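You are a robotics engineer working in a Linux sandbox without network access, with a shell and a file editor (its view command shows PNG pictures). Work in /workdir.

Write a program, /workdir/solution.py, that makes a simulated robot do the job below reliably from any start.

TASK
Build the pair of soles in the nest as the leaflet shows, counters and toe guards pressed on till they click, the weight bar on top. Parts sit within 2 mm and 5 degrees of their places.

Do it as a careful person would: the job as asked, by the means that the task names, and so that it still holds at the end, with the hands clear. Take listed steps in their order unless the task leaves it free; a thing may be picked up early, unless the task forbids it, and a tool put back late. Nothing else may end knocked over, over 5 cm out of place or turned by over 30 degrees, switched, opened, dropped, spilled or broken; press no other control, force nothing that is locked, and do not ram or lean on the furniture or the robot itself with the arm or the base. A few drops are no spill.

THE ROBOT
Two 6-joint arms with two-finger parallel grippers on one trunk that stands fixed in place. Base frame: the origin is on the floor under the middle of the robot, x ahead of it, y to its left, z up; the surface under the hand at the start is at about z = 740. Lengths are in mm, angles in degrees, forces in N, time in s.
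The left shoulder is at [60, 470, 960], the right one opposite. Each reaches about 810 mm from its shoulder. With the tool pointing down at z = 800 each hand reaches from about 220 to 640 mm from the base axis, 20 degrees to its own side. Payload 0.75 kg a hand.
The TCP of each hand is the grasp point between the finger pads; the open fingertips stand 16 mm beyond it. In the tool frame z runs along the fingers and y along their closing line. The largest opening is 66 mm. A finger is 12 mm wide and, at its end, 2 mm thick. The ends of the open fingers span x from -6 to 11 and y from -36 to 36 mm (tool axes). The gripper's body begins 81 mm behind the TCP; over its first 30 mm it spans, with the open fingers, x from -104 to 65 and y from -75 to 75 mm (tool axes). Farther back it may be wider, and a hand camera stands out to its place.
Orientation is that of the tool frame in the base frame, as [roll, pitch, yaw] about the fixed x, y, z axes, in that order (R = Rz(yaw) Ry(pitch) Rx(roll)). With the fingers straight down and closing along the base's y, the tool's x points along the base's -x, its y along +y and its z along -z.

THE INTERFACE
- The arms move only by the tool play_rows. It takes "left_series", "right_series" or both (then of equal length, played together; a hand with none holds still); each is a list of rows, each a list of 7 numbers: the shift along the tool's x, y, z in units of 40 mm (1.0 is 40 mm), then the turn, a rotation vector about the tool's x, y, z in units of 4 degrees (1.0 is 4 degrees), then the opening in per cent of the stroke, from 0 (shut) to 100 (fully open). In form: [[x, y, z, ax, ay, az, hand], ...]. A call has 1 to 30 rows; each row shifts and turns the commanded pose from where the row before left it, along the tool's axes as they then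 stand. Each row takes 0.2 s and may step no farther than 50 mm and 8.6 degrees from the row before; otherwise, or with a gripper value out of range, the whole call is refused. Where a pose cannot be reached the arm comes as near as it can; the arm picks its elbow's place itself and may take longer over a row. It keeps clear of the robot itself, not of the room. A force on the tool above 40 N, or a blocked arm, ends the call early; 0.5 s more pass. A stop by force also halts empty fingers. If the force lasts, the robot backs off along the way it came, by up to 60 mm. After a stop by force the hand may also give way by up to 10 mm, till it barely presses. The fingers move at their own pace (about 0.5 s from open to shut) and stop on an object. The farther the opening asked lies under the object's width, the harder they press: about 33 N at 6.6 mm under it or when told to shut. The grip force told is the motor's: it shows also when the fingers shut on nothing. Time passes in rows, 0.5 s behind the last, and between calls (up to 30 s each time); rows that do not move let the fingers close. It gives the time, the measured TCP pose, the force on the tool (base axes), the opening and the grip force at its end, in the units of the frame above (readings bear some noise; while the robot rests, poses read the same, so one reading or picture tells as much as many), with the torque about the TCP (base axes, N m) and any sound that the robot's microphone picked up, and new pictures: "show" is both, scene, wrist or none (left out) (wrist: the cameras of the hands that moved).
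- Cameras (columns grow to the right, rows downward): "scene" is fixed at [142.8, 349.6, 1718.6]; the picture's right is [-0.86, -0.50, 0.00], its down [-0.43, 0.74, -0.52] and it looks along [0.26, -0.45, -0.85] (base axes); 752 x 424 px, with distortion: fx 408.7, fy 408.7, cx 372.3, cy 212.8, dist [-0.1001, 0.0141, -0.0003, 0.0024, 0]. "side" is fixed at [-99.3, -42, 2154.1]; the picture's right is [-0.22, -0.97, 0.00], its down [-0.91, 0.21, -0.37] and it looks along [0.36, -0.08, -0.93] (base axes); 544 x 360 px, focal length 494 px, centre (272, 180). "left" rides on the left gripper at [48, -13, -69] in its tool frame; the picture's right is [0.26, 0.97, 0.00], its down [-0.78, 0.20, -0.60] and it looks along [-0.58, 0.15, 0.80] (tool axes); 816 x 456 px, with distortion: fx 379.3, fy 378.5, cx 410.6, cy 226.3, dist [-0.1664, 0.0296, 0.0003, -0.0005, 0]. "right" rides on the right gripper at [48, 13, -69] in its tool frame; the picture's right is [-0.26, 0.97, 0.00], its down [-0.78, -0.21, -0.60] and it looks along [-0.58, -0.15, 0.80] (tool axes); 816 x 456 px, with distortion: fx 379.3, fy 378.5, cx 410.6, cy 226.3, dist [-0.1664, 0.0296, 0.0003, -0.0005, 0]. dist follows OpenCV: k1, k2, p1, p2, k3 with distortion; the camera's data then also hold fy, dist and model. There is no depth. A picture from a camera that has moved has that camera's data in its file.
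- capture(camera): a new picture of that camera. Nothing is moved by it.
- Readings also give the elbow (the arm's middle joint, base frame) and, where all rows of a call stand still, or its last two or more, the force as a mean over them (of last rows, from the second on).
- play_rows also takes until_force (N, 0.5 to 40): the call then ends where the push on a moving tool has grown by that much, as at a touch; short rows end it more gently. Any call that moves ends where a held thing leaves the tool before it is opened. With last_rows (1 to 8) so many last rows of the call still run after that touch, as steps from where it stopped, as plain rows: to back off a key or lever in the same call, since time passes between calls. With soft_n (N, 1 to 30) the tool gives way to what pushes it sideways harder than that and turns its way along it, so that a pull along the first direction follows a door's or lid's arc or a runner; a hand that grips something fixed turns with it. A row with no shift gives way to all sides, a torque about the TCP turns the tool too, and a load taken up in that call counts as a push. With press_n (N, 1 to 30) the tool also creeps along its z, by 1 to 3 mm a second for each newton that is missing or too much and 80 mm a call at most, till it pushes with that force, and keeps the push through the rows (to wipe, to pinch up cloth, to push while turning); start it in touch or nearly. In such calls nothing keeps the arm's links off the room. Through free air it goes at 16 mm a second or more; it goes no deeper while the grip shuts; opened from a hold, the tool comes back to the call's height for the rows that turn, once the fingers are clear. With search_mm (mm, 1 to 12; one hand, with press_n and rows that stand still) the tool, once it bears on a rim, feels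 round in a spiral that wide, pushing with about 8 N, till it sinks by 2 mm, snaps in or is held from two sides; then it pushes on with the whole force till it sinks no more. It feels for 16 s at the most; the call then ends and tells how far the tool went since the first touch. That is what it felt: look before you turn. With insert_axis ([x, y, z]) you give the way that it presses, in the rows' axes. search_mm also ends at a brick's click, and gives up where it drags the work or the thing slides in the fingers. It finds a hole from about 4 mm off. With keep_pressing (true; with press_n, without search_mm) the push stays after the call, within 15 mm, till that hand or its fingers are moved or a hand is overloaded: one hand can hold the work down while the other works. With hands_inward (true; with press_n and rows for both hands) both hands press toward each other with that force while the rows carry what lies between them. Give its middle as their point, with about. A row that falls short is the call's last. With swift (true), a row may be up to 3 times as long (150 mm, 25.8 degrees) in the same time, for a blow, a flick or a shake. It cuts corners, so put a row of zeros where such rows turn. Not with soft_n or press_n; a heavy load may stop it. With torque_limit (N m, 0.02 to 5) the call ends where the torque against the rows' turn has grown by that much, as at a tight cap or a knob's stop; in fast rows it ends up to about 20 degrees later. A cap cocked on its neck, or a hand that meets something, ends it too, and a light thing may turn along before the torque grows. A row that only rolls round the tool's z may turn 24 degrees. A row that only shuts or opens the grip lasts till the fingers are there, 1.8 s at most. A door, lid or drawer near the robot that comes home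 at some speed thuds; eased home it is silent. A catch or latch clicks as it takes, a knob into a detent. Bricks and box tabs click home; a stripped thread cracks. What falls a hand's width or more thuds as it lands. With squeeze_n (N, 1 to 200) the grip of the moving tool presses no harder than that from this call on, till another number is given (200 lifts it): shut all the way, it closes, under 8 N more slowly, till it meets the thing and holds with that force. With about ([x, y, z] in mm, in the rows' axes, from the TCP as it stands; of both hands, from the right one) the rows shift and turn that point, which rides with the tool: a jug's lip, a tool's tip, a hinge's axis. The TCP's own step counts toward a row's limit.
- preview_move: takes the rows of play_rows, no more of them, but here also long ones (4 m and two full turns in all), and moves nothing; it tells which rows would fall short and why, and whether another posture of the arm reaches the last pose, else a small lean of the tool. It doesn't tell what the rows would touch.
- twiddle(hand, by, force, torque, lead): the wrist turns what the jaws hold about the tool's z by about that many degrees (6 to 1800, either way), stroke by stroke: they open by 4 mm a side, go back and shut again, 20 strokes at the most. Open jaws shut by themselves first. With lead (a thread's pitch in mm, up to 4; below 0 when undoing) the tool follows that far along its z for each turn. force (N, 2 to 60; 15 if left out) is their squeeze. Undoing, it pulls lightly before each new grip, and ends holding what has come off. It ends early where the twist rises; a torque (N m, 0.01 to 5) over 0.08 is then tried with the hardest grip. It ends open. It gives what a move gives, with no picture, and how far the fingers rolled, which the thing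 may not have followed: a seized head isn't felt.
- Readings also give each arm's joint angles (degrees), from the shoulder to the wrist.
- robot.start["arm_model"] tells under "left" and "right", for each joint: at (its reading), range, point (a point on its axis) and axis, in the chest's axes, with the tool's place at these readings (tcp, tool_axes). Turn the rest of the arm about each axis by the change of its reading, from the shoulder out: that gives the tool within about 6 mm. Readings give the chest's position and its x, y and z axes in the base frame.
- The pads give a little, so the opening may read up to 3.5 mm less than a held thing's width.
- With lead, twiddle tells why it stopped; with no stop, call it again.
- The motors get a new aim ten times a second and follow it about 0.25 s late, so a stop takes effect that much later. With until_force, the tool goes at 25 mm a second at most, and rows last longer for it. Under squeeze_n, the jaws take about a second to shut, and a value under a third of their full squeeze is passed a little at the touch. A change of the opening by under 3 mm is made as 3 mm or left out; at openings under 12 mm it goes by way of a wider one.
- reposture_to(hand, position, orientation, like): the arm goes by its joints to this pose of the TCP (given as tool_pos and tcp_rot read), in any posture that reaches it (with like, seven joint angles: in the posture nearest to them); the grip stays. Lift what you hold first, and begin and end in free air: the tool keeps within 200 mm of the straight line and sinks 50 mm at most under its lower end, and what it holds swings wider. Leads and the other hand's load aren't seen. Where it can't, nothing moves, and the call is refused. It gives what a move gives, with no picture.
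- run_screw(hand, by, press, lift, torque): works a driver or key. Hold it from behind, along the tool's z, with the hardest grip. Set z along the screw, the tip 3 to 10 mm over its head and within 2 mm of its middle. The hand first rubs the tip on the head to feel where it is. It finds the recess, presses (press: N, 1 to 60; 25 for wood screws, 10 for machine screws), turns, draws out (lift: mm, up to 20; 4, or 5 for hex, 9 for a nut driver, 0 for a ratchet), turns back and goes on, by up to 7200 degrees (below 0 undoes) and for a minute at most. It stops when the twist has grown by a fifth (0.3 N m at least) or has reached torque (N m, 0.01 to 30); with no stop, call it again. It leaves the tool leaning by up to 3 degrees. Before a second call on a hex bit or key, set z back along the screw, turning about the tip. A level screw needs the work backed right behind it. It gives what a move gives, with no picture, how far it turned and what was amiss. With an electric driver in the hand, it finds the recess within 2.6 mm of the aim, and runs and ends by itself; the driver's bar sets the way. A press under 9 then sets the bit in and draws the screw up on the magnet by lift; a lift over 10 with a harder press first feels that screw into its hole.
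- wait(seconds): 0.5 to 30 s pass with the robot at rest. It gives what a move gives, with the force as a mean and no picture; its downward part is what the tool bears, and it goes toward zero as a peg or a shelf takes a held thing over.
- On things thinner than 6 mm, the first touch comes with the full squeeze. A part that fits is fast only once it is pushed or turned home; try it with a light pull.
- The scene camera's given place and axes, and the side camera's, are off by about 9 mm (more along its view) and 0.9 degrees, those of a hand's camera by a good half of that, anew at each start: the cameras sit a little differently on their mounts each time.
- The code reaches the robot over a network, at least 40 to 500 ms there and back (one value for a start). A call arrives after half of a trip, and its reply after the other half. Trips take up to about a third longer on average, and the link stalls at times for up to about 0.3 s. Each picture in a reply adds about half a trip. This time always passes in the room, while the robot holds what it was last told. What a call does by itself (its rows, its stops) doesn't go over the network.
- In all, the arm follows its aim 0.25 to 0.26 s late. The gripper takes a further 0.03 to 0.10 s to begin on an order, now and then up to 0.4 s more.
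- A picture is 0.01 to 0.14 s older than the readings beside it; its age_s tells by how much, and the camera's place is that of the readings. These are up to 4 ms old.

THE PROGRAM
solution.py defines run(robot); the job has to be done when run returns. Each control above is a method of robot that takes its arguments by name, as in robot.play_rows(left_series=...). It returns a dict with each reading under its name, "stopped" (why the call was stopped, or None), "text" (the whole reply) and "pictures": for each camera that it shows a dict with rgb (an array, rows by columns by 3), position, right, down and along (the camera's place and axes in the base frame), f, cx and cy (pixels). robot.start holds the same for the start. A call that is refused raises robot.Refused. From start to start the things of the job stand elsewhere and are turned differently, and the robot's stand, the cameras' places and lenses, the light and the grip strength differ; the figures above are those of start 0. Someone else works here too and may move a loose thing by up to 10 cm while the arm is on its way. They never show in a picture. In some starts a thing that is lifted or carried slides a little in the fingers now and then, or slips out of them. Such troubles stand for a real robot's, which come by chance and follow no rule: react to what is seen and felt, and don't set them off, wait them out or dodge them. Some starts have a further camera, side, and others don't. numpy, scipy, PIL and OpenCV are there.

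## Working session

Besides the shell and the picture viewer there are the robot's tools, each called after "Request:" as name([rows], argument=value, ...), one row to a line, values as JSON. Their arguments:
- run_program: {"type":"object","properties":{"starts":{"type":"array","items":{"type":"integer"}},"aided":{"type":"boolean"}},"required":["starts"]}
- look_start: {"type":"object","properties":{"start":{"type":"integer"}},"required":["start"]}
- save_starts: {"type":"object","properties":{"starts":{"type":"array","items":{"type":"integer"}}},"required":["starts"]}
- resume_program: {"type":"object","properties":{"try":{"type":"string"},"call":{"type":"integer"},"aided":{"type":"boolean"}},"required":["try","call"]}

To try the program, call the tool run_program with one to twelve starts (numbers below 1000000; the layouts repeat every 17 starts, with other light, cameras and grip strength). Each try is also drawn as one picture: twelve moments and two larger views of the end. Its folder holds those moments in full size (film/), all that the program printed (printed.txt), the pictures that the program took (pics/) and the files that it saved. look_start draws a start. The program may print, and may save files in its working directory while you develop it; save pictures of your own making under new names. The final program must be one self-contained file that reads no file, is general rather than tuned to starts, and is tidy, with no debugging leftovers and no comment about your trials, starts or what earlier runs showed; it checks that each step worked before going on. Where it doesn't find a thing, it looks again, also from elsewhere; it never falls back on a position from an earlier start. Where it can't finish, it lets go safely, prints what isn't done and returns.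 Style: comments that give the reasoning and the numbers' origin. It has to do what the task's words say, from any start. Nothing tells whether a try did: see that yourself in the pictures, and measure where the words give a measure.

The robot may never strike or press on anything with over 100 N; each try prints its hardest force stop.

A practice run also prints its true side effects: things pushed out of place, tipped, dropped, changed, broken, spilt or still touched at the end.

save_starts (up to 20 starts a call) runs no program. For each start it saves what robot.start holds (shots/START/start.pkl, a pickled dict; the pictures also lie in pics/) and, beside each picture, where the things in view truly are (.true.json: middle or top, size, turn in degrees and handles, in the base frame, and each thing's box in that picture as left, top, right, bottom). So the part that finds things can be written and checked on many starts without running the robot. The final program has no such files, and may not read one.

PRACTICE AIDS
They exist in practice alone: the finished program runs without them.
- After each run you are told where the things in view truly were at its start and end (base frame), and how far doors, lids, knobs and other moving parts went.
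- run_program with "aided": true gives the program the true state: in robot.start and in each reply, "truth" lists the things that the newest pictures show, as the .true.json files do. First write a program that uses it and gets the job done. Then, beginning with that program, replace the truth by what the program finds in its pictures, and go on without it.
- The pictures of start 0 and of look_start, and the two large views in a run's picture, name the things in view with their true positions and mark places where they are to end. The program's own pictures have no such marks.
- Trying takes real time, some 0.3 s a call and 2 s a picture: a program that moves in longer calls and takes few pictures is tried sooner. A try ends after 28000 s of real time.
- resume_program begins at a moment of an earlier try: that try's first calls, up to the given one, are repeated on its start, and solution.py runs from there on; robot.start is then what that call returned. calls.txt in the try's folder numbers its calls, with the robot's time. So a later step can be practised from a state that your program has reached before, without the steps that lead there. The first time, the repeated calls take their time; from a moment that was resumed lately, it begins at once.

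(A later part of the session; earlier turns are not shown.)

Request:
run_program(starts=[49,50,51,52,53,54,55,56,57,58,59,60])

```text
start 49: the program ran to its end; ended at 1471 s after 547 calls; force stops 0; side effects: none; picture: runs/039_start49/film.png
truly, at the start (base frame, mm): left outsole middle [360.0, 116.0, 745.0], turned -94.0 degrees; left midsole middle [293.0, 215.0, 747.0], turned -90.0 degrees; heel cushion middle [480.0, 339.0, 744.0], turned -153.0 degrees; ball pad middle [551.0, 341.0, 744.0], turned 47.0 degrees; side pad middle [610.0, 213.0, 744.0], turned -52.0 degrees; shank middle [442.0, 74.0, 750.0], turned -149.0 degrees; left insole middle [285.0, 328.0, 752.0], turned -82.0 degrees; right outsole middle [298.0, -316.0, 745.0], turned -102.0 degrees; right midsole middle [298.0, -428.0, 747.0], turned -88.0 degrees; heel cushion middle [593.0, -364.0, 744.0], turned -48.0 degrees; ball pad middle [586.0, -519.0, 744.0], turned 43.0 degrees; side pad middle [621.0, -463.0, 744.0], turned -105.0 degrees; shank middle [409.0, -191.0, 754.0], turned 66.0 degrees; right insole middle [276.0, -518.0, 752.0], turned -90.0 degrees; weight bar middle [470.0, -105.0, 746.0], turned -90.0 degrees; left heel counter middle [533.0, 167.0, 757.0], turned -172.0 degrees
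truly, at the end (base frame, mm): left outsole middle [320.0, -55.0, 753.0], turned -90.0 degrees; left midsole middle [321.0, -55.0, 759.0], turned -90.0 degrees; heel cushion middle [252.0, -56.0, 762.0], turned -119.0 degrees; ball pad middle [372.0, -71.0, 762.0], turned -91.0 degrees; side pad middle [363.0, -40.0, 762.0], turned -52.0 degrees; left insole middle [320.0, -55.0, 768.0], turned -90.0 degrees; right outsole middle [320.0, -155.0, 753.0], turned -90.0 degrees; right midsole middle [321.0, -155.0, 759.0], turned -90.0 degrees; ball pad middle [371.0, -139.0, 762.0], turned 91.0 degrees; side pad middle [362.0, -170.0, 762.0], turned -105.0 degrees; shank middle [307.0, -159.0, 764.0], turned 90.0 degrees; right insole middle [320.0, -155.0, 768.0], turned -90.0 degrees; weight bar middle [320.0, -105.0, 776.0], turned -90.0 degrees; left heel counter middle [251.0, -54.0, 775.0], turned -91.0 degrees; left toe guard middle [401.0, -55.0, 769.0], turned -90.0 degrees; right heel counter middle [251.0, -155.0, 775.0], turned -90.0 degrees
END None [] sim 1471 1.3 1.1

start 50: the program ran to its end; ended at 1314 s after 611 calls; force stops 0; side effects: none; picture: runs/039_start50/film.png
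truly, at the start (base frame, mm): left outsole middle [374.0, 259.0, 745.0], turned -85.0 degrees; left midsole middle [338.0, 358.0, 747.0], turned -89.0 degrees; heel cushion middle [585.0, 540.0, 744.0], turned 62.0 degrees; ball pad middle [528.0, 263.0, 744.0], turned 144.0 degrees; side pad middle [573.0, 313.0, 744.0], turned 68.0 degrees; shank middle [462.0, 187.0, 742.0], turned -90.0 degrees; left insole middle [394.0, 448.0, 752.0], turned -89.0 degrees; right outsole middle [363.0, -157.0, 745.0], turned -83.0 degrees; right midsole middle [385.0, -278.0, 747.0], turned -85.0 degrees; heel cushion middle [553.0, -392.0, 744.0], turned 158.0 degrees; ball pad middle [619.0, -265.0, 744.0], turned 63.0 degrees; side pad middle [648.0, -323.0, 744.0], turned -171.0 degrees; shank middle [651.0, -253.0, 742.0], turned -17.0 degrees; right insole middle [324.0, -375.0, 752.0], turned -91.0 degrees; weight bar middle [520.0, 45.0, 746.0], turned -90.0 degrees; left heel counter middle [660.0, 304.0, 757.0], turned -141.0 degrees
truly, at the end (base frame, mm): left outsole middle [370.0, 95.0, 753.0], turned -91.0 degrees; left midsole middle [370.0, 96.0, 759.0], turned -91.0 degrees; ball pad middle [421.0, 80.0, 762.0], turned 90.0 degrees; side pad middle [412.0, 111.0, 762.0], turned 66.0 degrees; shank middle [357.0, 100.0, 764.0], turned -91.0 degrees; left insole middle [370.0, 96.0, 768.0], turned -91.0 degrees; right outsole middle [370.0, -5.0, 753.0], turned -90.0 degrees; right midsole middle [370.0, -5.0, 759.0], turned -89.0 degrees; heel cushion middle [301.0, -5.0, 762.0], turned 158.0 degrees; ball pad middle [420.0, 12.0, 762.0], turned 91.0 degrees; side pad middle [411.0, -20.0, 762.0], turned -170.0 degrees; shank middle [356.0, -9.0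, 764.0], turned -90.0 degrees; right insole middle [369.0, -6.0, 768.0], turned -90.0 degrees; weight bar middle [370.0, 44.0, 776.0], turned -90.0 degrees; left heel counter middle [301.0, 96.0, 775.0], turned -90.0 degrees; left toe guard middle [451.0, 95.0, 769.0], turned -91.0 degrees
END None [] sim 1314 1.8 1.9

start 51: the program ran to its end; ended at 1257 s after 574 calls; force stops 0; side effects: none; picture: runs/039_start51/film.png
truly, at the start (base frame, mm): left outsole middle [332.0, 20.0, 745.0], turned -86.0 degrees; left midsole middle [360.0, 123.0, 747.0], turned -88.0 degrees; heel cushion middle [560.0, 45.0, 744.0], turned -98.0 degrees; ball pad middle [313.0, 287.0, 744.0], turned -50.0 degrees; side pad middle [523.0, 235.0, 744.0], turned -115.0 degrees; shank middle [449.0, -81.0, 754.0], turned -1.0 degrees; left insole middle [343.0, 213.0, 752.0], turned -90.0 degrees; right outsole middle [354.0, -416.0, 745.0], turned -93.0 degrees; right midsole middle [322.0, -526.0, 747.0], turned -87.0 degrees; heel cushion middle [527.0, -377.0, 744.0], turned -45.0 degrees; ball pad middle [467.0, -517.0, 744.0], turned -107.0 degrees; side pad middle [568.0, -501.0, 744.0], turned -72.0 degrees; shank middle [465.0, -517.0, 750.0], turned 91.0 degrees; right insole middle [343.0, -623.0, 752.0], turned -90.0 degrees; weight bar middle [520.0, -205.0, 746.0], turned -90.0 degrees; left heel counter middle [639.0, 33.0, 757.0], turned 40.0 degrees
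truly, at the end (base frame, mm): left outsole middle [371.0, -155.0, 753.0], turned -90.0 degrees; left midsole middle [370.0, -155.0, 759.0], turned -90.0 degrees; heel cushion middle [301.0, -155.0, 762.0], turned -129.0 degrees; ball pad middle [420.0, -172.0, 762.0], turned -93.0 degrees; side pad middle [411.0, -140.0, 762.0], turned -117.0 degrees; shank middle [356.0, -152.0, 764.0], turned 90.0 degrees; left insole middle [370.0, -156.0, 768.0], turned -90.0 degrees; right outsole middle [370.0, -255.0, 753.0], turned -90.0 degrees; right midsole middle [370.0, -255.0, 759.0], turned -90.0 degrees; heel cushion middle [302.0, -254.0, 762.0], turned -44.0 degrees; side pad middle [412.0, -270.0, 762.0], turned -72.0 degrees; shank middle [357.0, -258.0, 764.0], turned 90.0 degrees; right insole middle [370.0, -254.0, 768.0], turned -90.0 degrees; weight bar middle [370.0, -205.0, 776.0], turned -90.0 degrees; left heel counter middle [301.0, -155.0, 775.0], turned -91.0 degrees; left toe guard middle [452.0, -155.0, 769.0], turned -91.0 degrees
END None [] sim 1257 1.3 1.0

start 52: the program ran to its end; ended at 860 s after 309 calls; force stops 2, the hardest at 68 N; side effects: none; picture: runs/039_start52/film.png
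truly, at the start (base frame, mm): left outsole middle [294.0, 102.0, 745.0], turned -85.0 degrees; left midsole middle [289.0, 202.0, 747.0], turned -89.0 degrees; heel cushion middle [285.0, 405.0, 744.0], turned 44.0 degrees; ball pad middle [405.0, 412.0, 744.0], turned 168.0 degrees; side pad middle [564.0, 299.0, 744.0], turned 109.0 degrees; shank middle [680.0, 178.0, 742.0], turned 97.0 degrees; left insole middle [308.0, 301.0, 752.0], turned -92.0 degrees; right outsole middle [340.0, -307.0, 745.0], turned -96.0 degrees; right midsole middle [282.0, -419.0, 747.0], turned -92.0 degrees; heel cushion middle [524.0, -215.0, 744.0], turned 38.0 degrees; ball pad middle [614.0, -384.0, 744.0], turned 32.0 degrees; side pad middle [438.0, -426.0, 744.0], turned -95.0 degrees; shank middle [503.0, -482.0, 744.0], turned -14.0 degrees; right insole middle [280.0, -525.0, 752.0], turned -89.0 degrees; weight bar middle [467.0, -86.0, 746.0], turned -90.0 degrees; left heel counter middle [499.0, 370.0, 757.0], turned 121.0 degrees
truly, at the end (base frame, mm): left outsole middle [320.0, -55.0, 753.0], turned -91.0 degrees; left midsole middle [320.0, -54.0, 759.0], turned -91.0 degrees; heel cushion middle [285.0, 405.0, 744.0], turned 44.0 degrees; ball pad middle [405.0, 412.0, 744.0], turned 168.0 degrees; side pad middle [564.0, 299.0, 744.0], turned 109.0 degrees; shank middle [680.0, 178.0, 742.0], turned 97.0 degrees; left insole middle [308.0, 301.0, 752.0], turned -92.0 degrees; right outsole middle [320.0, -155.0, 753.0], turned -89.0 degrees; right midsole middle [320.0, -156.0, 759.0], turned -89.0 degrees; heel cushion middle [524.0, -215.0, 744.0], turned 38.0 degrees; ball pad middle [614.0, -384.0, 744.0], turned 32.0 degrees; side pad middle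 [438.0, -426.0, 744.0], turned -95.0 degrees; shank middle [503.0, -482.0, 744.0], turned -14.0 degrees; right insole middle [280.0, -525.0, 752.0], turned -89.0 degrees; weight bar middle [467.0, -86.0, 746.0], turned -90.0 degrees; left heel counter middle [499.0, 370.0, 757.0], turned 121.0 degrees
END the fingers did not find it ['left shank', 'right shank', 'left heel cushion', 'right heel cushion', 'left side pad', 'right side pad', 'left ball pad', 'right ball pad', 'left toe guard', 'right toe guard', 'left heel counter', 'right heel counter', 'left insole', 'right insole', 'weight bar'] sim 860 0.7 0.8

start 53: the program ran to its end; ended at 1268 s after 570 calls; force stops 0; side effects: none; picture: runs/039_start53/film.png
truly, at the start (base frame, mm): left outsole middle [368.0, 104.0, 745.0], turned -78.0 degrees; left midsole middle [359.0, 222.0, 747.0], turned -95.0 degrees; heel cushion middle [621.0, 342.0, 744.0], turned 2.0 degrees; ball pad middle [577.0, 89.0, 744.0], turned 71.0 degrees; side pad middle [662.0, 151.0, 744.0], turned 7.0 degrees; shank middle [317.0, 369.0, 742.0], turned 77.0 degrees; left insole middle [343.0, 314.0, 752.0], turned -90.0 degrees; right outsole middle [332.0, -317.0, 745.0], turned -99.0 degrees; right midsole middle [327.0, -429.0, 747.0], turned -91.0 degrees; heel cushion middle [610.0, -442.0, 744.0], turned -138.0 degrees; ball pad middle [475.0, -418.0, 744.0], turned -166.0 degrees; side pad middle [519.0, -414.0, 744.0], turned 105.0 degrees; shank middle [591.0, -236.0, 742.0], turned 99.0 degrees; right insole middle [338.0, -524.0, 752.0], turned -94.0 degrees; weight bar middle [515.0, -159.0, 746.0], turned -92.0 degrees; left heel counter middle [732.0, 164.0, 757.0], turned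 -174.0 degrees
truly, at the end (base frame, mm): left outsole middle [370.0, -55.0, 753.0], turned -90.0 degrees; left midsole middle [370.0, -54.0, 759.0], turned -90.0 degrees; heel cushion middle [301.0, -55.0, 762.0], turned -28.0 degrees; ball pad middle [420.0, -70.0, 762.0], turned -89.0 degrees; side pad middle [411.0, -38.0, 762.0], turned 8.0 degrees; shank middle [356.0, -50.0, 764.0], turned 91.0 degrees; left insole middle [370.0, -54.0, 768.0], turned -90.0 degrees; right outsole middle [370.0, -155.0, 753.0], turned -89.0 degrees; right midsole middle [370.0, -155.0, 759.0], turned -90.0 degrees; heel cushion middle [302.0, -155.0, 762.0], turned -138.0 degrees; ball pad middle [421.0, -139.0, 762.0], turned -89.0 degrees; side pad middle [412.0, -170.0, 762.0], turned 104.0 degrees; shank middle [357.0, -160.0, 764.0], turned 91.0 degrees; right insole middle [369.0, -156.0, 768.0], turned -90.0 degrees; weight bar middle [371.0, -105.0, 776.0], turned -90.0 degrees; left heel counter middle [300.0, -55.0, 775.0], turned -91.0 degrees
END None [] sim 1268 1.0 1.4

start 54: the program ran to its end; ended at 1337 s after 566 calls; force stops 0; side effects: none; picture: runs/039_start54/film.png
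truly, at the start (base frame, mm): left outsole middle [285.0, 105.0, 745.0], turned -79.0 degrees; left midsole middle [265.0, 224.0, 747.0], turned -87.0 degrees; heel cushion middle [587.0, 152.0, 744.0], turned 161.0 degrees; ball pad middle [446.0, 226.0, 744.0], turned 48.0 degrees; side pad middle [485.0, 173.0, 744.0], turned 102.0 degrees; shank middle [435.0, 157.0, 742.0], turned 13.0 degrees; left insole middle [262.0, 339.0, 752.0], turned -90.0 degrees; right outsole middle [305.0, -317.0, 745.0], turned -85.0 degrees; right midsole middle [289.0, -436.0, 747.0], turned -88.0 degrees; heel cushion middle [460.0, -540.0, 744.0], turned 160.0 degrees; ball pad middle [616.0, -368.0, 744.0], turned 119.0 degrees; side pad middle [576.0, -426.0, 744.0], turned 14.0 degrees; shank middle [341.0, -262.0, 751.0], turned -131.0 degrees; right insole middle [293.0, -523.0, 752.0], turned -90.0 degrees; weight bar middle [470.0, -105.0, 746.0], turned -90.0 degrees; left heel counter middle [654.0, 245.0, 757.0], turned -55.0 degrees
truly, at the end (base frame, mm): left outsole middle [320.0, -55.0, 753.0], turned -90.0 degrees; left midsole middle [320.0, -55.0, 759.0], turned -90.0 degrees; heel cushion middle [251.0, -55.0, 762.0], turned 43.0 degrees; ball pad middle [370.0, -70.0, 762.0], turned 91.0 degrees; side pad middle [361.0, -38.0, 762.0], turned 105.0 degrees; left insole middle [321.0, -54.0, 768.0], turned -90.0 degrees; right outsole middle [320.0, -155.0, 753.0], turned -90.0 degrees; right midsole middle [320.0, -155.0, 759.0], turned -90.0 degrees; heel cushion middle [251.0, -155.0, 762.0], turned 160.0 degrees; ball pad middle [370.0, -139.0, 762.0], turned 90.0 degrees; side pad middle [361.0, -170.0, 762.0], turned 13.0 degrees; shank middle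 [307.0, -159.0, 764.0], turned -90.0 degrees; right insole middle [319.0, -156.0, 768.0], turned -90.0 degrees; weight bar middle [320.0, -104.0, 776.0], turned -90.0 degrees; left heel counter middle [251.0, -56.0, 775.0], turned -90.0 degrees; left toe guard middle [401.0, -55.0, 769.0], turned -90.0 degrees
END None [] sim 1337 1.2 0.9

start 55: the program ran to its end; ended at 1204 s after 547 calls; force stops 0; side effects: none; picture: runs/039_start55/film.png
truly, at the start (base frame, mm): left outsole middle [313.0, 212.0, 745.0], turned -87.0 degrees; left midsole middle [262.0, 309.0, 747.0], turned -93.0 degrees; heel cushion middle [523.0, 161.0, 744.0], turned -32.0 degrees; ball pad middle [390.0, 470.0, 744.0], turned -174.0 degrees; side pad middle [449.0, 483.0, 744.0], turned -106.0 degrees; shank middle [558.0, 457.0, 742.0], turned 179.0 degrees; left insole middle [268.0, 410.0, 752.0], turned -88.0 degrees; right outsole middle [308.0, -232.0, 745.0], turned -88.0 degrees; right midsole middle [293.0, -325.0, 747.0], turned -90.0 degrees; heel cushion middle [547.0, -144.0, 744.0], turned 165.0 degrees; ball pad middle [572.0, -330.0, 744.0], turned 64.0 degrees; side pad middle [561.0, -257.0, 744.0], turned -76.0 degrees; shank middle [305.0, -204.0, 750.0], turned -124.0 degrees; right insole middle [290.0, -426.0, 752.0], turned -92.0 degrees; weight bar middle [470.0, -5.0, 746.0], turned -90.0 degrees; left heel counter middle [486.0, 275.0, 757.0], turned 146.0 degrees
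truly, at the end (base frame, mm): left outsole middle [320.0, 45.0, 753.0], turned -90.0 degrees; left midsole middle [320.0, 45.0, 759.0], turned -89.0 degrees; heel cushion middle [252.0, 44.0, 762.0], turned -119.0 degrees; ball pad middle [372.0, 30.0, 762.0], turned -89.0 degrees; side pad middle [362.0, 62.0, 762.0], turned -104.0 degrees; shank middle [307.0, 49.0, 764.0], turned 91.0 degrees; left insole middle [319.0, 45.0, 768.0], turned -89.0 degrees; right outsole middle [320.0, -55.0, 753.0], turned -90.0 degrees; right midsole middle [320.0, -55.0, 759.0], turned -90.0 degrees; heel cushion middle [252.0, -54.0, 762.0], turned -44.0 degrees; ball pad middle [371.0, -39.0, 762.0], turned 91.0 degrees; shank middle [307.0, -58.0, 764.0], turned -91.0 degrees; right insole middle [320.0, -55.0, 768.0], turned -90.0 degrees; weight bar middle [320.0, -5.0, 776.0], turned -90.0 degrees; left heel counter middle [250.0, 45.0, 775.0], turned -90.0 degrees; left toe guard middle [401.0, 46.0, 769.0], turned -90.0 degrees
END None [] sim 1204 1.6 0.7

start 56: the program ran to its end; ended at 1413 s after 581 calls; force stops 0; side effects: none; picture: runs/039_start56/film.png
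truly, at the start (base frame, mm): left outsole middle [326.0, 109.0, 745.0], turned -94.0 degrees; left midsole middle [308.0, 215.0, 747.0], turned -89.0 degrees; heel cushion middle [504.0, 153.0, 744.0], turned -175.0 degrees; ball pad middle [652.0, 151.0, 744.0], turned 55.0 degrees; side pad middle [554.0, 177.0, 744.0], turned -125.0 degrees; shank middle [559.0, 405.0, 742.0], turned 171.0 degrees; left insole middle [368.0, 345.0, 752.0], turned -76.0 degrees; right outsole middle [299.0, -326.0, 745.0], turned -85.0 degrees; right midsole middle [291.0, -436.0, 747.0], turned -92.0 degrees; heel cushion middle [490.0, -399.0, 744.0], turned 14.0 degrees; ball pad middle [622.0, -486.0, 744.0], turned 57.0 degrees; side pad middle [441.0, -490.0, 744.0], turned 168.0 degrees; shank middle [545.0, -498.0, 742.0], turned 178.0 degrees; right insole middle [293.0, -523.0, 752.0], turned -90.0 degrees; weight bar middle [470.0, -105.0, 746.0], turned -90.0 degrees; left heel counter middle [530.0, 81.0, 757.0], turned 1.0 degrees
truly, at the end (base frame, mm): left outsole middle [321.0, -54.0, 753.0], turned -91.0 degrees; left midsole middle [321.0, -54.0, 759.0], turned -90.0 degrees; heel cushion middle [253.0, -55.0, 762.0], turned 155.0 degrees; ball pad middle [371.0, -71.0, 762.0], turned -92.0 degrees; side pad middle [362.0, -39.0, 762.0], turned -119.0 degrees; shank middle [307.0, -51.0, 764.0], turned 90.0 degrees; left insole middle [321.0, -55.0, 768.0], turned -90.0 degrees; right outsole middle [321.0, -155.0, 753.0], turned -90.0 degrees; right midsole middle [320.0, -155.0, 759.0], turned -91.0 degrees; heel cushion middle [252.0, -154.0, 762.0], turned 12.0 degrees; ball pad middle [371.0, -139.0, 762.0], turned 91.0 degrees; side pad middle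 [362.0, -170.0, 762.0], turned 167.0 degrees; shank middle [307.0, -158.0, 764.0], turned 89.0 degrees; right insole middle [320.0, -155.0, 768.0], turned -91.0 degrees; weight bar middle [320.0, -105.0, 776.0], turned -90.0 degrees; left heel counter middle [251.0, -54.0, 775.0], turned -91.0 degrees
END None [] sim 1413 1.3 0.7

start 57: the program ran to its end; ended at 1258 s after 512 calls; force stops 0; side effects: none; picture: runs/039_start57/film.png
truly, at the start (base frame, mm): left outsole middle [287.0, 205.0, 745.0], turned -85.0 degrees; left midsole middle [272.0, 322.0, 747.0], turned -91.0 degrees; heel cushion middle [609.0, 251.0, 744.0], turned -177.0 degrees; ball pad middle [457.0, 335.0, 744.0], turned 133.0 degrees; side pad middle [676.0, 324.0, 744.0], turned -150.0 degrees; shank middle [512.0, 523.0, 742.0], turned 149.0 degrees; left insole middle [308.0, 442.0, 752.0], turned -101.0 degrees; right outsole middle [313.0, -217.0, 745.0], turned -91.0 degrees; right midsole middle [288.0, -313.0, 747.0], turned -87.0 degrees; heel cushion middle [498.0, -185.0, 744.0], turned 151.0 degrees; ball pad middle [426.0, -336.0, 744.0], turned -119.0 degrees; side pad middle [494.0, -438.0, 744.0], turned 113.0 degrees; shank middle [411.0, -46.0, 753.0], turned 126.0 degrees; right insole middle [328.0, -417.0, 752.0], turned -96.0 degrees; weight bar middle [470.0, -5.0, 746.0], turned -90.0 degrees; left heel counter middle [507.0, 203.0, 757.0], turned 140.0 degrees
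truly, at the end (base frame, mm): left outsole middle [320.0, 45.0, 753.0], turned -91.0 degrees; left midsole middle [320.0, 45.0, 759.0], turned -90.0 degrees; heel cushion middle [252.0, 45.0, 762.0], turned 63.0 degrees; ball pad middle [371.0, 29.0, 762.0], turned 90.0 degrees; side pad middle [362.0, 61.0, 762.0], turned -148.0 degrees; shank middle [307.0, 48.0, 764.0], turned 90.0 degrees; left insole middle [319.0, 46.0, 768.0], turned -90.0 degrees; right outsole middle [320.0, -55.0, 753.0], turned -90.0 degrees; right midsole middle [320.0, -55.0, 759.0], turned -90.0 degrees; heel cushion middle [252.0, -55.0, 762.0], turned 152.0 degrees; ball pad middle [370.0, -39.0, 762.0], turned -90.0 degrees; side pad middle [361.0, -71.0, 762.0], turned 112.0 degrees; shank middle [307.0, -59.0, 764.0], turned 91.0 degrees; right insole middle [320.0, -55.0, 768.0], turned -90.0 degrees; weight bar middle [320.0, -5.0, 776.0], turned -90.0 degrees; left heel counter middle [250.0, 46.0, 775.0], turned -91.0 degrees
END None [] sim 1258 1.1 0.9

start 58: the program ran to its end; ended at 1439 s after 669 calls; force stops 0; side effects: none; picture: runs/039_start58/film.png
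truly, at the start (base frame, mm): left outsole middle [370.0, 170.0, 745.0], turned -92.0 degrees; left midsole middle [343.0, 265.0, 747.0], turned -90.0 degrees; heel cushion middle [526.0, 444.0, 744.0], turned -168.0 degrees; ball pad middle [582.0, 76.0, 744.0], turned 92.0 degrees; side pad middle [244.0, 459.0, 744.0], turned -6.0 degrees; shank middle [488.0, 337.0, 742.0], turned -51.0 degrees; left insole middle [333.0, 352.0, 752.0], turned -88.0 degrees; right outsole middle [322.0, -267.0, 745.0], turned -88.0 degrees; right midsole middle [416.0, -385.0, 747.0], turned -91.0 degrees; heel cushion middle [606.0, -473.0, 744.0], turned 21.0 degrees; ball pad middle [542.0, -499.0, 744.0], turned 108.0 degrees; side pad middle [576.0, -326.0, 744.0], turned -128.0 degrees; shank middle [291.0, -276.0, 746.0], turned -111.0 degrees; right insole middle [343.0, -473.0, 752.0], turned -90.0 degrees; weight bar middle [520.0, -55.0, 746.0], turned -90.0 degrees; left heel counter middle [562.0, 203.0, 757.0], turned 168.0 degrees
truly, at the end (base frame, mm): left outsole middle [370.0, -5.0, 753.0], turned -90.0 degrees; left midsole middle [370.0, -5.0, 759.0], turned -90.0 degrees; heel cushion middle [302.0, -6.0, 762.0], turned -163.0 degrees; ball pad middle [421.0, -22.0, 762.0], turned 90.0 degrees; side pad middle [412.0, 10.0, 762.0], turned 82.0 degrees; left insole middle [371.0, -5.0, 768.0], turned -90.0 degrees; right outsole middle [371.0, -105.0, 753.0], turned -90.0 degrees; right midsole middle [371.0, -105.0, 759.0], turned -90.0 degrees; heel cushion middle [302.0, -106.0, 762.0], turned 19.0 degrees; ball pad middle [421.0, -89.0, 762.0], turned 92.0 degrees; side pad middle [412.0, -121.0, 762.0], turned -130.0 degrees; shank middle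 [357.0, -109.0, 764.0], turned -88.0 degrees; right insole middle [370.0, -105.0, 768.0], turned -90.0 degrees; weight bar middle [370.0, -55.0, 776.0], turned -90.0 degrees; left heel counter middle [301.0, -5.0, 775.0], turned -90.0 degrees; left toe guard middle [451.0, -4.0, 769.0], turned -90.0 degrees
END None [] sim 1439 1.4 0.9

start 59: the program ran to its end; ended at 1381 s after 595 calls; force stops 0; side effects: none; picture: runs/039_start59/film.png
truly, at the start (base frame, mm): left outsole middle [322.0, 162.0, 745.0], turned -85.0 degrees; left midsole middle [272.0, 275.0, 747.0], turned -88.0 degrees; heel cushion middle [539.0, 152.0, 744.0], turned -48.0 degrees; ball pad middle [426.0, 456.0, 744.0], turned 22.0 degrees; side pad middle [665.0, 281.0, 744.0], turned -5.0 degrees; shank middle [358.0, 64.0, 754.0], turned -173.0 degrees; left insole middle [293.0, 363.0, 752.0], turned -90.0 degrees; right outsole middle [307.0, -285.0, 745.0], turned -89.0 degrees; right midsole middle [277.0, -384.0, 747.0], turned -88.0 degrees; heel cushion middle [670.0, -318.0, 744.0], turned -7.0 degrees; ball pad middle [564.0, -306.0, 744.0], turned 62.0 degrees; side pad middle [517.0, -255.0, 744.0], turned -101.0 degrees; shank middle [434.0, -483.0, 742.0], turned 159.0 degrees; right insole middle [293.0, -473.0, 752.0], turned -89.0 degrees; weight bar middle [476.0, -37.0, 746.0], turned -83.0 degrees; left heel counter middle [580.0, 247.0, 757.0], turned 140.0 degrees
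truly, at the end (base frame, mm): left outsole middle [320.0, -4.0, 753.0], turned -90.0 degrees; left midsole middle [320.0, -4.0, 759.0], turned -90.0 degrees; heel cushion middle [251.0, -5.0, 762.0], turned -141.0 degrees; ball pad middle [370.0, -20.0, 762.0], turned 94.0 degrees; side pad middle [361.0, 12.0, 762.0], turned 5.0 degrees; shank middle [306.0, -2.0, 764.0], turned 90.0 degrees; left insole middle [320.0, -4.0, 768.0], turned -90.0 degrees; right outsole middle [320.0, -105.0, 753.0], turned -90.0 degrees; right midsole middle [320.0, -105.0, 759.0], turned -90.0 degrees; heel cushion middle [252.0, -106.0, 762.0], turned 144.0 degrees; ball pad middle [370.0, -90.0, 762.0], turned 89.0 degrees; side pad middle [362.0, -121.0, 762.0], turned -102.0 degrees; shank middle [307.0, -109.0, 764.0], turned 90.0 degrees; right insole middle [320.0, -105.0, 768.0], turned -90.0 degrees; weight bar middle [320.0, -54.0, 776.0], turned -90.0 degrees; left heel counter middle [251.0, -4.0, 775.0], turned -90.0 degrees
END None [] sim 1380 1.0 1.5

start 60: the program ran to its end; ended at 1406 s after 642 calls; force stops 0; side effects: none; picture: runs/039_start60/film.png
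truly, at the start (base frame, mm): left outsole middle [281.0, 50.0, 745.0], turned -85.0 degrees; left midsole middle [265.0, 168.0, 747.0], turned -93.0 degrees; heel cushion middle [696.0, 138.0, 744.0], turned 33.0 degrees; ball pad middle [451.0, 235.0, 744.0], turned 175.0 degrees; side pad middle [425.0, 179.0, 744.0], turned 112.0 degrees; shank middle [603.0, 209.0, 742.0], turned -172.0 degrees; left insole middle [283.0, 283.0, 752.0], turned -86.0 degrees; right outsole middle [287.0, -373.0, 745.0], turned -87.0 degrees; right midsole middle [353.0, -478.0, 747.0], turned -92.0 degrees; heel cushion middle [575.0, -489.0, 744.0], turned -135.0 degrees; ball pad middle [620.0, -567.0, 744.0], turned 122.0 degrees; side pad middle [427.0, -579.0, 744.0], turned 156.0 degrees; shank middle [425.0, -364.0, 742.0], turned -47.0 degrees; right insole middle [298.0, -575.0, 752.0], turned -88.0 degrees; weight bar middle [467.0, -176.0, 746.0], turned -92.0 degrees; left heel counter middle [476.0, 72.0, 757.0], turned -135.0 degrees
truly, at the end (base frame, mm): left outsole middle [320.0, -105.0, 753.0], turned -89.0 degrees; left midsole middle [320.0, -104.0, 759.0], turned -89.0 degrees; heel cushion middle [252.0, -106.0, 762.0], turned 95.0 degrees; ball pad middle [371.0, -120.0, 762.0], turned 91.0 degrees; side pad middle [361.0, -88.0, 762.0], turned 115.0 degrees; shank middle [307.0, -101.0, 764.0], turned 91.0 degrees; left insole middle [320.0, -104.0, 768.0], turned -89.0 degrees; right outsole middle [320.0, -205.0, 753.0], turned -90.0 degrees; right midsole middle [320.0, -205.0, 759.0], turned -90.0 degrees; heel cushion middle [251.0, -205.0, 762.0], turned -134.0 degrees; ball pad middle [371.0, -188.0, 762.0], turned 91.0 degrees; side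 pad middle [362.0, -221.0, 762.0], turned 156.0 degrees; shank middle [306.0, -209.0, 764.0], turned -90.0 degrees; right insole middle [319.0, -205.0, 768.0], turned -90.0 degrees; weight bar middle [320.0, -154.0, 776.0], turned -90.0 degrees; left heel counter middle [251.0, -106.0, 775.0], turned -90.0 degrees
END None [] sim 1406 1.3 1.2
```

```bash
cd /workdir; grep -v "servo" runs/039_start52/out.txt | sed -n '1,20p;/shank left/,$p' | cut -c1-220 | head -130
```

```text
  34   132 left outsole [293.19 102.71 740.35]
  34   132 right outsole [ 343.9  -306.43  740.3 ]
  34   132 left midsole [287.12 202.69 740.17]
  34   132 right midsole [ 287.12 -418.79  740.24]
  34   132 shank [ 508.16 -479.52  742.37]
  34   132 shank [ 233.9  -226.23  750.75]
  34   132 heel cushion [ 525.84 -212.17  739.96]
  34   132 heel cushion [281.05 404.77 740.01]
  34   132 side pad [ 441.99 -424.24  740.02]
  34   132 side pad [560.81 302.06 739.87]
  34   132 ball pad [401.48 412.49 739.94]
  34   132 ball pad [ 617.26 -380.91  739.98]
  34   132 left toe guard [523.46 -80.79 740.15]
  34   132 right toe guard [ 496.82 -309.55  740.21]
  34   132 left heel counter [496.45 372.04 740.05]
  34   132 right heel counter [ 620.61 -497.04  740.03]
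  34   132 left insole [304.86 301.11 749.7 ]
  34   132 right insole [ 285.55 -525.34  748.83]
  34   132 weight bar [467.63 -83.64 739.83]
  34   132  carry shank [ 233.9  -226.23  750.75] right [ 420. -380.  740.] 45.0
 166   472 shank left [ 441.   -381.62  740.  ] cost 0.41 right -10.0
 167   477  view (0, 57) [0. 0. 0. 0. 0. 0.] [ 441.   -381.62  740.  ]
 170   487   hunt shank 3 False 0
 174   515   hunt shank 4 [ 430.27 -208.29  751.61] 0
 174   515 SETBACK it is not where it was
 174   515 shank left [ 430.27 -208.29  751.61] cost 2.28 right -28.0
 175   528  view (19, 32) [ 2.38 -0.09  0.01 -0.   -0.   -0.02] [ 430.34 -205.91  751.62]
 176   531  view (25, 50) [ 1.04  0.38  0.01 -0.   -0.   -0.16] [ 429.95 -204.87  751.63]
 178   534    dip 1.63 3.0
 179   536    dip 1.63 3.5
 180   537    dip 1.61 4.2
 181   538    dip 1.59 6.7
 182   541  grip 0.0 14.0 25.3 [-0.28  0.3   0.38] 8.2
 182   541 SETBACK the fingers did not find it
 183   542 shank left [ 429.95 -204.87  751.63] cost 2.31 right 0.0
 185   551  view (33, 43) [ 0.63 -1.12  0.01  0.    0.    0.14] [ 431.06 -204.23  751.64]
 186   553  view (31, 43) [ 1.08 -0.15  0.02  0.    0.    0.2 ] [ 431.2  -203.15  751.66]
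 189   558    dip 0.92 1.5
 190   559    dip 0.92 1.8
 191   561    dip 0.93 2.3
 192   562    dip 0.93 3.9
 193   563    dip 0.92 6.2
 194   566  grip 0.4 14.0 0.3 [-1.45 -0.17 -0.29] 4.5
 194   566 SETBACK the fingers did not find it
 195   567 shank left [ 431.2  -203.15  751.66] cost 2.32 right 20.0
 196   571  view (25, 27) [ 0.24  0.13  0.01  0.    0.   -0.05] [ 431.06 -202.91  751.67]
 197   574  view (25, 27) [-0.17 -0.04  0.02  0.    0.    0.08] [ 431.1  -203.08  751.69]
 200   578    dip 0.8 1.3
 201   580    dip 0.5 0.7
 202   582  grip 0.0 14.0 19.3 [-0.68  0.39 -0.68] 1.8
 202   582 SETBACK the fingers did not find it
 203   583 shank left [ 431.1  -203.08  751.69] cost 2.56 right -10.0
 205   592  view (25, 49) [-2.05  0.85  0.01 -0.   -0.   -0.21] [ 430.28 -205.14  751.7 ]
 206   594  view (31, 60) [-2.    0.14  0.02 -0.   -0.   -0.13] [ 430.16 -207.14  751.72]
 209   599    dip 1.07 0.7
 210   600    dip 1.07 3.5
 211   602    dip 1.07 6.0
 212   603    dip 0.98 8.2
 213   604    dip 1.07 6.8
 214   607  grip 0.0 14.0 25.5 [-1.01 -1.04 -0.03] 7.7
 214   607 SETBACK the fingers did not find it
 215   608 shank left [ 430.16 -207.14  751.72] cost 3.07 right 10.0
 216   612  view (30, 60) [ 1.02 -0.13  0.01  0.   -0.   -0.1 ] [ 430.28 -206.12  751.73]
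 217   614  view (30, 60) [-0.06  0.18  0.02  0.   -0.    0.3 ] [ 430.1  -206.18  751.75]
 220   620    dip 1.46 1.8
 221   622    dip 0.83 2.0
 222   623    dip 0.73 1.4
 223   624    dip 0.73 4.9
 224   626    dip 0.73 4.2
 225   628  grip 0.8 14.0 0.1 [ 0.49  0.64 -0.57] 3.5
 225   628 SETBACK the fingers did not find it
 226   629 shank left [ 430.1  -206.18  751.75] cost 3.31 right -20.0
 228   638  view (25, 26) [ 3.01 -1.09 -0.    0.   -0.   -0.14] [ 431.15 -203.15  751.74]
 229   641  view (33, 36) [ 1.87 -0.12 -0.01  0.   -0.    0.2 ] [ 431.25 -201.28  751.74]
 232   645    dip 1.21 1.5
 233   647    dip 1.57 1.0
 234   648    dip 1.39 1.5
 235   650    dip 1.39 4.4
 236   651    dip 1.4 5.3
 237   653  grip 0.0 14.0 17.9 [-0.46  0.09 -0.02] 3.3
 237   653 SETBACK the fingers did not find it
 238   655 shank left [ 431.25 -201.28  751.74] cost 4.28 right -28.0
 240   664  view (21, 36) [ 4.01  0.97  0.01 -0.    0.   -0.18] [ 430.24 -197.28  751.75]
 241   666  view (25, 51) [ 1.82  0.38  0.01 -0.   -0.   -0.12] [ 429.84 -195.46  751.77]
 243   670    dip 1.65 5.1
 244   671    dip 1.67 4.9
 245   672    dip 1.67 4.6
 246   674    dip 1.64 7.8
 247   676  grip 0.0 14.0 21.6 [ 1.74 -0.41  0.38] 6.6
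 247   676 SETBACK the fingers did not find it
 248   678 shank left [ 429.84 -195.46  751.77] cost 4.31 right 0.0
 250   687  view (25, 35) [ 1.2  -1.24  0.01  0.    0.    0.24] [ 431.07 -194.26  751.77]
 251   689  view (25, 35) [ 0.18 -0.15  0.02  0.    0.    0.12] [ 431.22 -194.07  751.79]
 253   692    dip 0.69 1.7
 254   694    dip 0.86 1.8
 255   695    dip 0.88 2.7
 256   696    dip 0.88 6.5
 257   698  grip 0.0 14.0 8.9 [ 0.04  0.23 -0.4 ] 5.6
 257   698 SETBACK the fingers did not find it
 258   700 shank left [ 431.22 -194.07  751.79] cost 4.32 right 20.0
 259   704  view (26, 27) [ 0.22  0.22  0.01  0.    0.   -0.21] [ 431.   -193.85  751.8 ]
 260   707  view (25, 27) [ 0.28 -0.03  0.02  0.    0.    0.14] [ 431.03 -193.57  751.82]
 264   714    dip 0.41 0.6
 265   715  grip 0.4 14.0 0.3 [-0.26 -0.22 -0.78] 0.3
 265   715 SETBACK the fingers did not find it
 266   716 shank left [ 431.03 -193.57  751.82] cost 4.56 right -10.0
 268   726  view (25, 51) [-1.36  0.74  0.01 -0.   -0.   -0.05] [ 430.3  -194.94  751.82]
 269   728  view (26, 57) [ 0.48  0.13 -0.    0.    0.   -0.36] [ 430.17 -194.46  751.82]
 271   731    dip 0.87 0.9
 272   733    dip 0.88 3.8
 273   734    dip 0.88 4.9
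 274   736    dip 0.88 6.2
 275   737    dip 0.86 4.0
 276   739  grip 0.0 14.0 13.8 [-0.07 -0.   -0.01] 3.0
 276   739 SETBACK the fingers did not find it
 277   740 shank left [ 430.17 -194.46  751.82] cost 5.07 right 10.0
 278   744  view (23, 59) [-0.55 -0.03  0.01 -0.   -0.    0.17] [ 430.21 -195.01  751.83]
 281   755   hunt shank 3 False 0
 285   783   hunt shank 4 False 0
 287   802   hunt shank 2 [ 235.05 -223.84  751.78] 0
 287   802 SETBACK it is not where it was
 287   802 shank left [ 235.05 -223.84  751.78] cost 5.71 right 28.0
 288   814  view (35, 60) [-0.25 -2.5  -0.01  0.    0.   -0.08] [ 234.83 -226.35  751.77]
 289   816  view (35, 60) [ 0.15  0.25  0.02 -0.   -0.   -0.28] [ 234.98 -226.09  751.79]
 292   821    dip 0.95 1.6
 293   822    dip 0.43 2.9
 294   824  grip 0.0 14.0 11.3 [-1.   -0.89 -0.65] 1.7
 294   824 SETBACK the fingers did not find it
 295   826 shank left [ 234.98 -226.09  751.79] cost 6.03 right 0.0
 297   837  view (32, 43) [ 1.15 -0.87  0.01  0.    0.    0.66] [ 236.13 -226.96  751.8 ]
```

View /workdir/runs/039_start52/film.png

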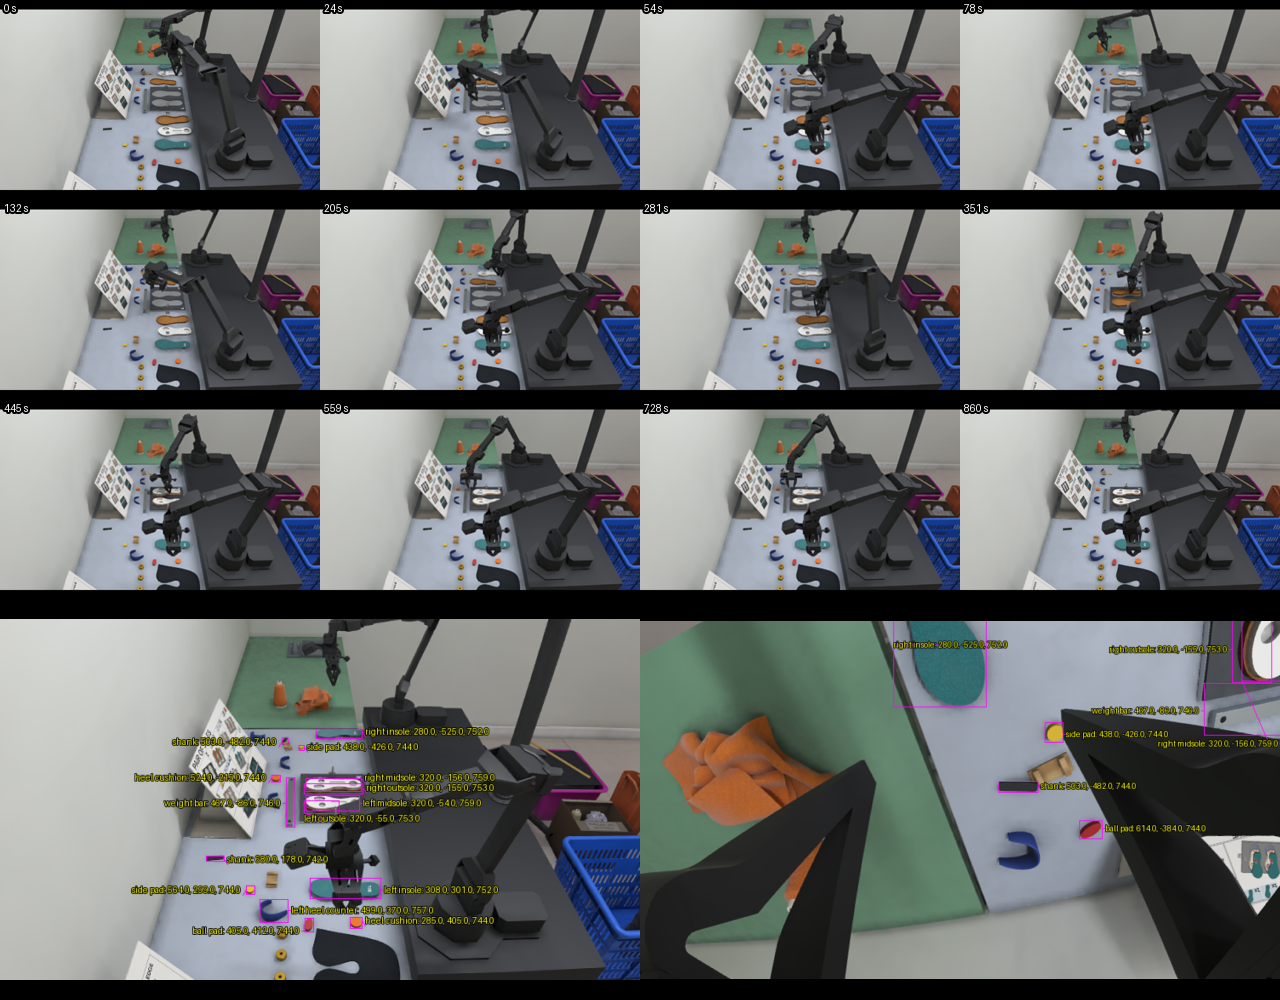

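```bash
cd /workdir; grep -v "servo\|dip" runs/039_start52/out.txt | sed -n '20,75p' | cut -c1-200; ls runs/039_start52/o | head -20 | tr '\n' ' '; cat tmp/m.py; grep -n "stopped" runs/039_start52/out.txt
```

```text
  34   132  carry shank [ 233.9  -226.23  750.75] right [ 420. -380.  740.] 45.0
  37   174  view (31, 43) [ 1.12 -1.11  0.    0.    0.   -0.29] [ 235.04 -227.31  750.75]
  38   177  view (29, 43) [ 0.63 -0.15  0.01  0.    0.    0.11] [ 235.68 -227.46  750.76]
   ## stopped stopped in row 1 (right hand): the force on the tool passed its limit at 40 N (the readings are from after the stop); the commanded pose is now the measured one
  45   189 SETBACK stopped in row 1 (right hand): the force on the tool passed its limit at 40 N (the readings are from after the stop); the commanded pose is now the measured one
  46   190  carry shank [ 235.68 -227.46  750.76] right [ 260. -360.  740.] 0.0
  48   208  view (35, 60) [-1.97  0.28 -0.    0.   -0.   -0.16] [ 233.7  -227.21  750.76]
  49   211  view (35, 60) [-0.23  0.12  0.01  0.   -0.   -0.08] [ 233.47 -227.09  750.76]
  55   220  grip 0.0 14.0 25.6 [-0.12  0.81  0.64] 11.2
  55   220 SETBACK the fingers did not find it
  56   222  carry shank [ 233.47 -227.09  750.76] right [ 440. -380.  740.] 135.0
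  58   240  view (25, 27) [ 1.9  -0.44  0.    0.   -0.    1.43] [ 235.37 -227.51  750.77]
  59   242  view (30, 37) [ 1.33 -0.    0.01  0.    0.   -1.38] [ 236.7  -227.46  750.78]
  66   257  grip 15.1 14.0 12.7 [1.59 1.56 1.09] 17.6
  73   273 outsole left [293.01 102.52 740.35] cost 5.44 left -10.0
  75   281  view (190, 190) [-0.25 -0.08  0.01  0.    0.   -0.07] [292.77 102.41 740.36]
  76   283  view (203, 206) [ 0.07 -0.02 -0.   -0.    0.01  0.08] [292.84 102.4  740.35]
  81   292  grip 45.1 51.0 6.8 [-0.4  -1.3   0.67] 1.0
  83   297  held (98, 117) [-0.26 -0.25 -1.34 -1.54  3.44 -0.11] 36.0 [-0.09 -0.28  0.11 -0.06  0.    0.03]
  86   302  held (84, 93) [ 0.5   0.22 -0.35  0.63 -0.9  -0.08] 36.0 [-0.03 -0.3   0.27 -0.08 -0.03 -0.01]
  89   306  held (87, 96) [ 0.43  0.1  -0.05  0.8  -0.11 -0.04] 36.0 [-0.01 -0.16  0.16 -0.03 -0.04 -0.  ]
  93   312  held (88, 97) [ 0.2   0.04 -0.11  0.53 -0.04 -0.07] 36.0 [-0.03 -0.17 -0.08 -0.01 -0.01  0.01]
  93   312   let go [0.91 5.59] [ 0.52  0.1   5.2   0.56 -0.01 -0.33]
  98   329   after (469, 469) [1.8  0.13] [-0.29 -0.35  0.07 -0.08  0.   -0.81] [321.43 -54.23 748.19]
  98   329 RESULT outsole left True
  98   329 outsole right [ 344.25 -306.28  740.34] cost 1.2 right -10.0
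  99   334  view (182, 182) [-0.12 -0.03  0.   -0.   -0.    0.1 ] [ 344.13 -306.3   740.34]
 100   336  view (198, 198) [ 0.08 -0.01 -0.02 -0.   -0.   -0.06] [ 344.21 -306.32  740.32]
 102   341  grip 40.0 51.0 13.1 [-1.09  0.68  0.87] 0.5
 104   346  held (131, 137) [ 1.35 -1.08 -2.25 -1.83 -0.13 -1.58] 36.4 [-0.13  0.15 -0.12  0.01  0.04 -0.01]
 116   364  held (135, 139) [ 0.12  0.04 -0.36 -0.32  0.79  0.27] 36.4 [ 0.09 -0.03 -0.27  0.03  0.03  0.08]
 116   364   let go [0.6  5.76] [ 0.38  0.01  5.04 -0.3   0.38  0.23]
 120   374   after (446, 448) [1.8  0.15] [ 0.13  0.02 -0.01 -0.14 -0.07  1.01] [ 322.98 -154.69  748.11]
 120   374 RESULT outsole right True
 120   374 midsole left [287.92 202.87 740.2 ] cost 6.73 left -10.0
 122   383  view (216, 216) [-0.32 -0.38 -0.    0.    0.   -0.01] [287.6  202.48 740.2 ]
 123   385  view (245, 251) [ 0.14 -0.03 -0.02  0.   -0.    0.  ] [287.74 202.45 740.18]
 127   392  grip 41.9 41.8 12.7 [ 0.46 -1.    0.88] 1.2
 129   397  held (174, 174) [ 1.9   0.13  0.09  0.06 -0.46  0.34] 41.7 [ 0.1   0.14  0.2   0.07 -0.02 -0.  ]
 133   403  held (172, 173) [ 0.05  0.   -0.04  0.03 -0.03 -0.04] 41.7 [ 0.12  0.08  0.12  0.02  0.02 -0.  ]
 135   405  held (174, 174) [ 0.08 -0.05  0.14 -0.08 -0.41 -0.09] 41.7 [ 0.08  0.14  0.12 -0.01  0.   -0.03]
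 135   405   down [0.69 2.63] -1.5 [-0.13  0.59  1.67  0.52 -0.53 -0.05]
 135   405   let go [0.69 2.63] [-0.13  0.59  1.67  0.52 -0.53 -0.05]
 140   422   after (577, 578) [0.59 0.33] [-0.1   0.5   0.14  0.05  0.11 -0.05] [321.34 -53.64 752.26]
 140   422 RESULT midsole left True
 140   422 midsole right [ 287.84 -418.6   740.21] cost 0.76 right 10.0
 141   428  view (249, 249) [-0.37  0.75 -0.02 -0.01  0.01 -0.2 ] [ 287.48 -417.84  740.19]
 142   430  view (245, 246) [-0.29  0.15 -0.04  0.    0.    0.1 ] [ 287.19 -417.68  740.15]
 145   436  grip 41.7 41.8 12.7 [-1.01  1.06  0.91] 0.2
 147   441  held (211, 211) [-0.62  0.06 -0.04  0.13 -0.18  0.23] 41.5 [ 0.11 -0.31 -0.14 -0.01  0.03  0.03]
 155   453  held (211, 211) [-0.04  0.05  0.01  0.    0.14  0.08] 41.5 [ 0.01 -0.49 -0.28 -0.02  0.01 -0.  ]
 158   456  held (211, 211) [-0.01  0.02 -0.01  0.02  0.02  0.03] 41.5 [-0.08 -0.15 -0.14 -0.07  0.03  0.02]
 162   461  held (211, 211) [-0.05  0.02 -0.04 -0.04  0.21  0.05] 41.5 [-0.07 -0.15 -0.09  0.02  0.05 -0.02]
 162   461   down [0.94 3.02] -0.3 [-0.77 -0.33  1.69 -0.06  0.8  -0.09]
 162   461   let go [0.94 3.02] [-0.77 -0.33  1.69 -0.06  0.8  -0.09]
 166   472   after (507, 508) [0.74 0.43] [-0.49 -0.46  0.18 -0.24  0.11 -0.05] [ 322.47 -155.14  752.26]
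0037.jpg 0038.jpg 0048.jpg 0049.jpg 0058.jpg 0059.jpg 0075.jpg 0076.jpg 0083.jpg 0086.jpg 0089.jpg 0093.jpg 0098.jpg 0099.jpg 0100.jpg 0104.jpg 0116.jpg 0120.jpg 0122.jpg 0123.jpg import cv2,numpy as np,sys
run=sys.argv[1];ns=[int(x) for x in sys.argv[2:]]
ims=[cv2.imread(f'/workdir/runs/{run}/o/{n:04d}.jpg') for n in ns]
ims=[i for i in ims if i is not None]
if len(ims)%2: ims.append(ims[0]*0)
cv2.imwrite('/workdir/tmp/a.png',np.vstack([np.hstack(ims[k:k+2]) for k in range(0,len(ims),2)]))
29:   ## stopped stopped in row 1 (right hand): the force on the tool passed its limit at 40 N (the readings are from after the stop); the commanded pose is now the measured one
30:  45   189 SETBACK stopped in row 1 (right hand): the force on the tool passed its limit at 40 N (the readings are from after the stop); the commanded pose is now the measured one
289:   ## stopped stopped in row 2 (right hand): the force on the tool passed its limit at 68 N (the readings are from after the stop); the commanded pose is now the measured one
290:Withdrawing: stopped in row 2 (right hand): the force on the tool passed its limit at 68 N (the readings are from after the stop); the commanded pose is now the measured one
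```

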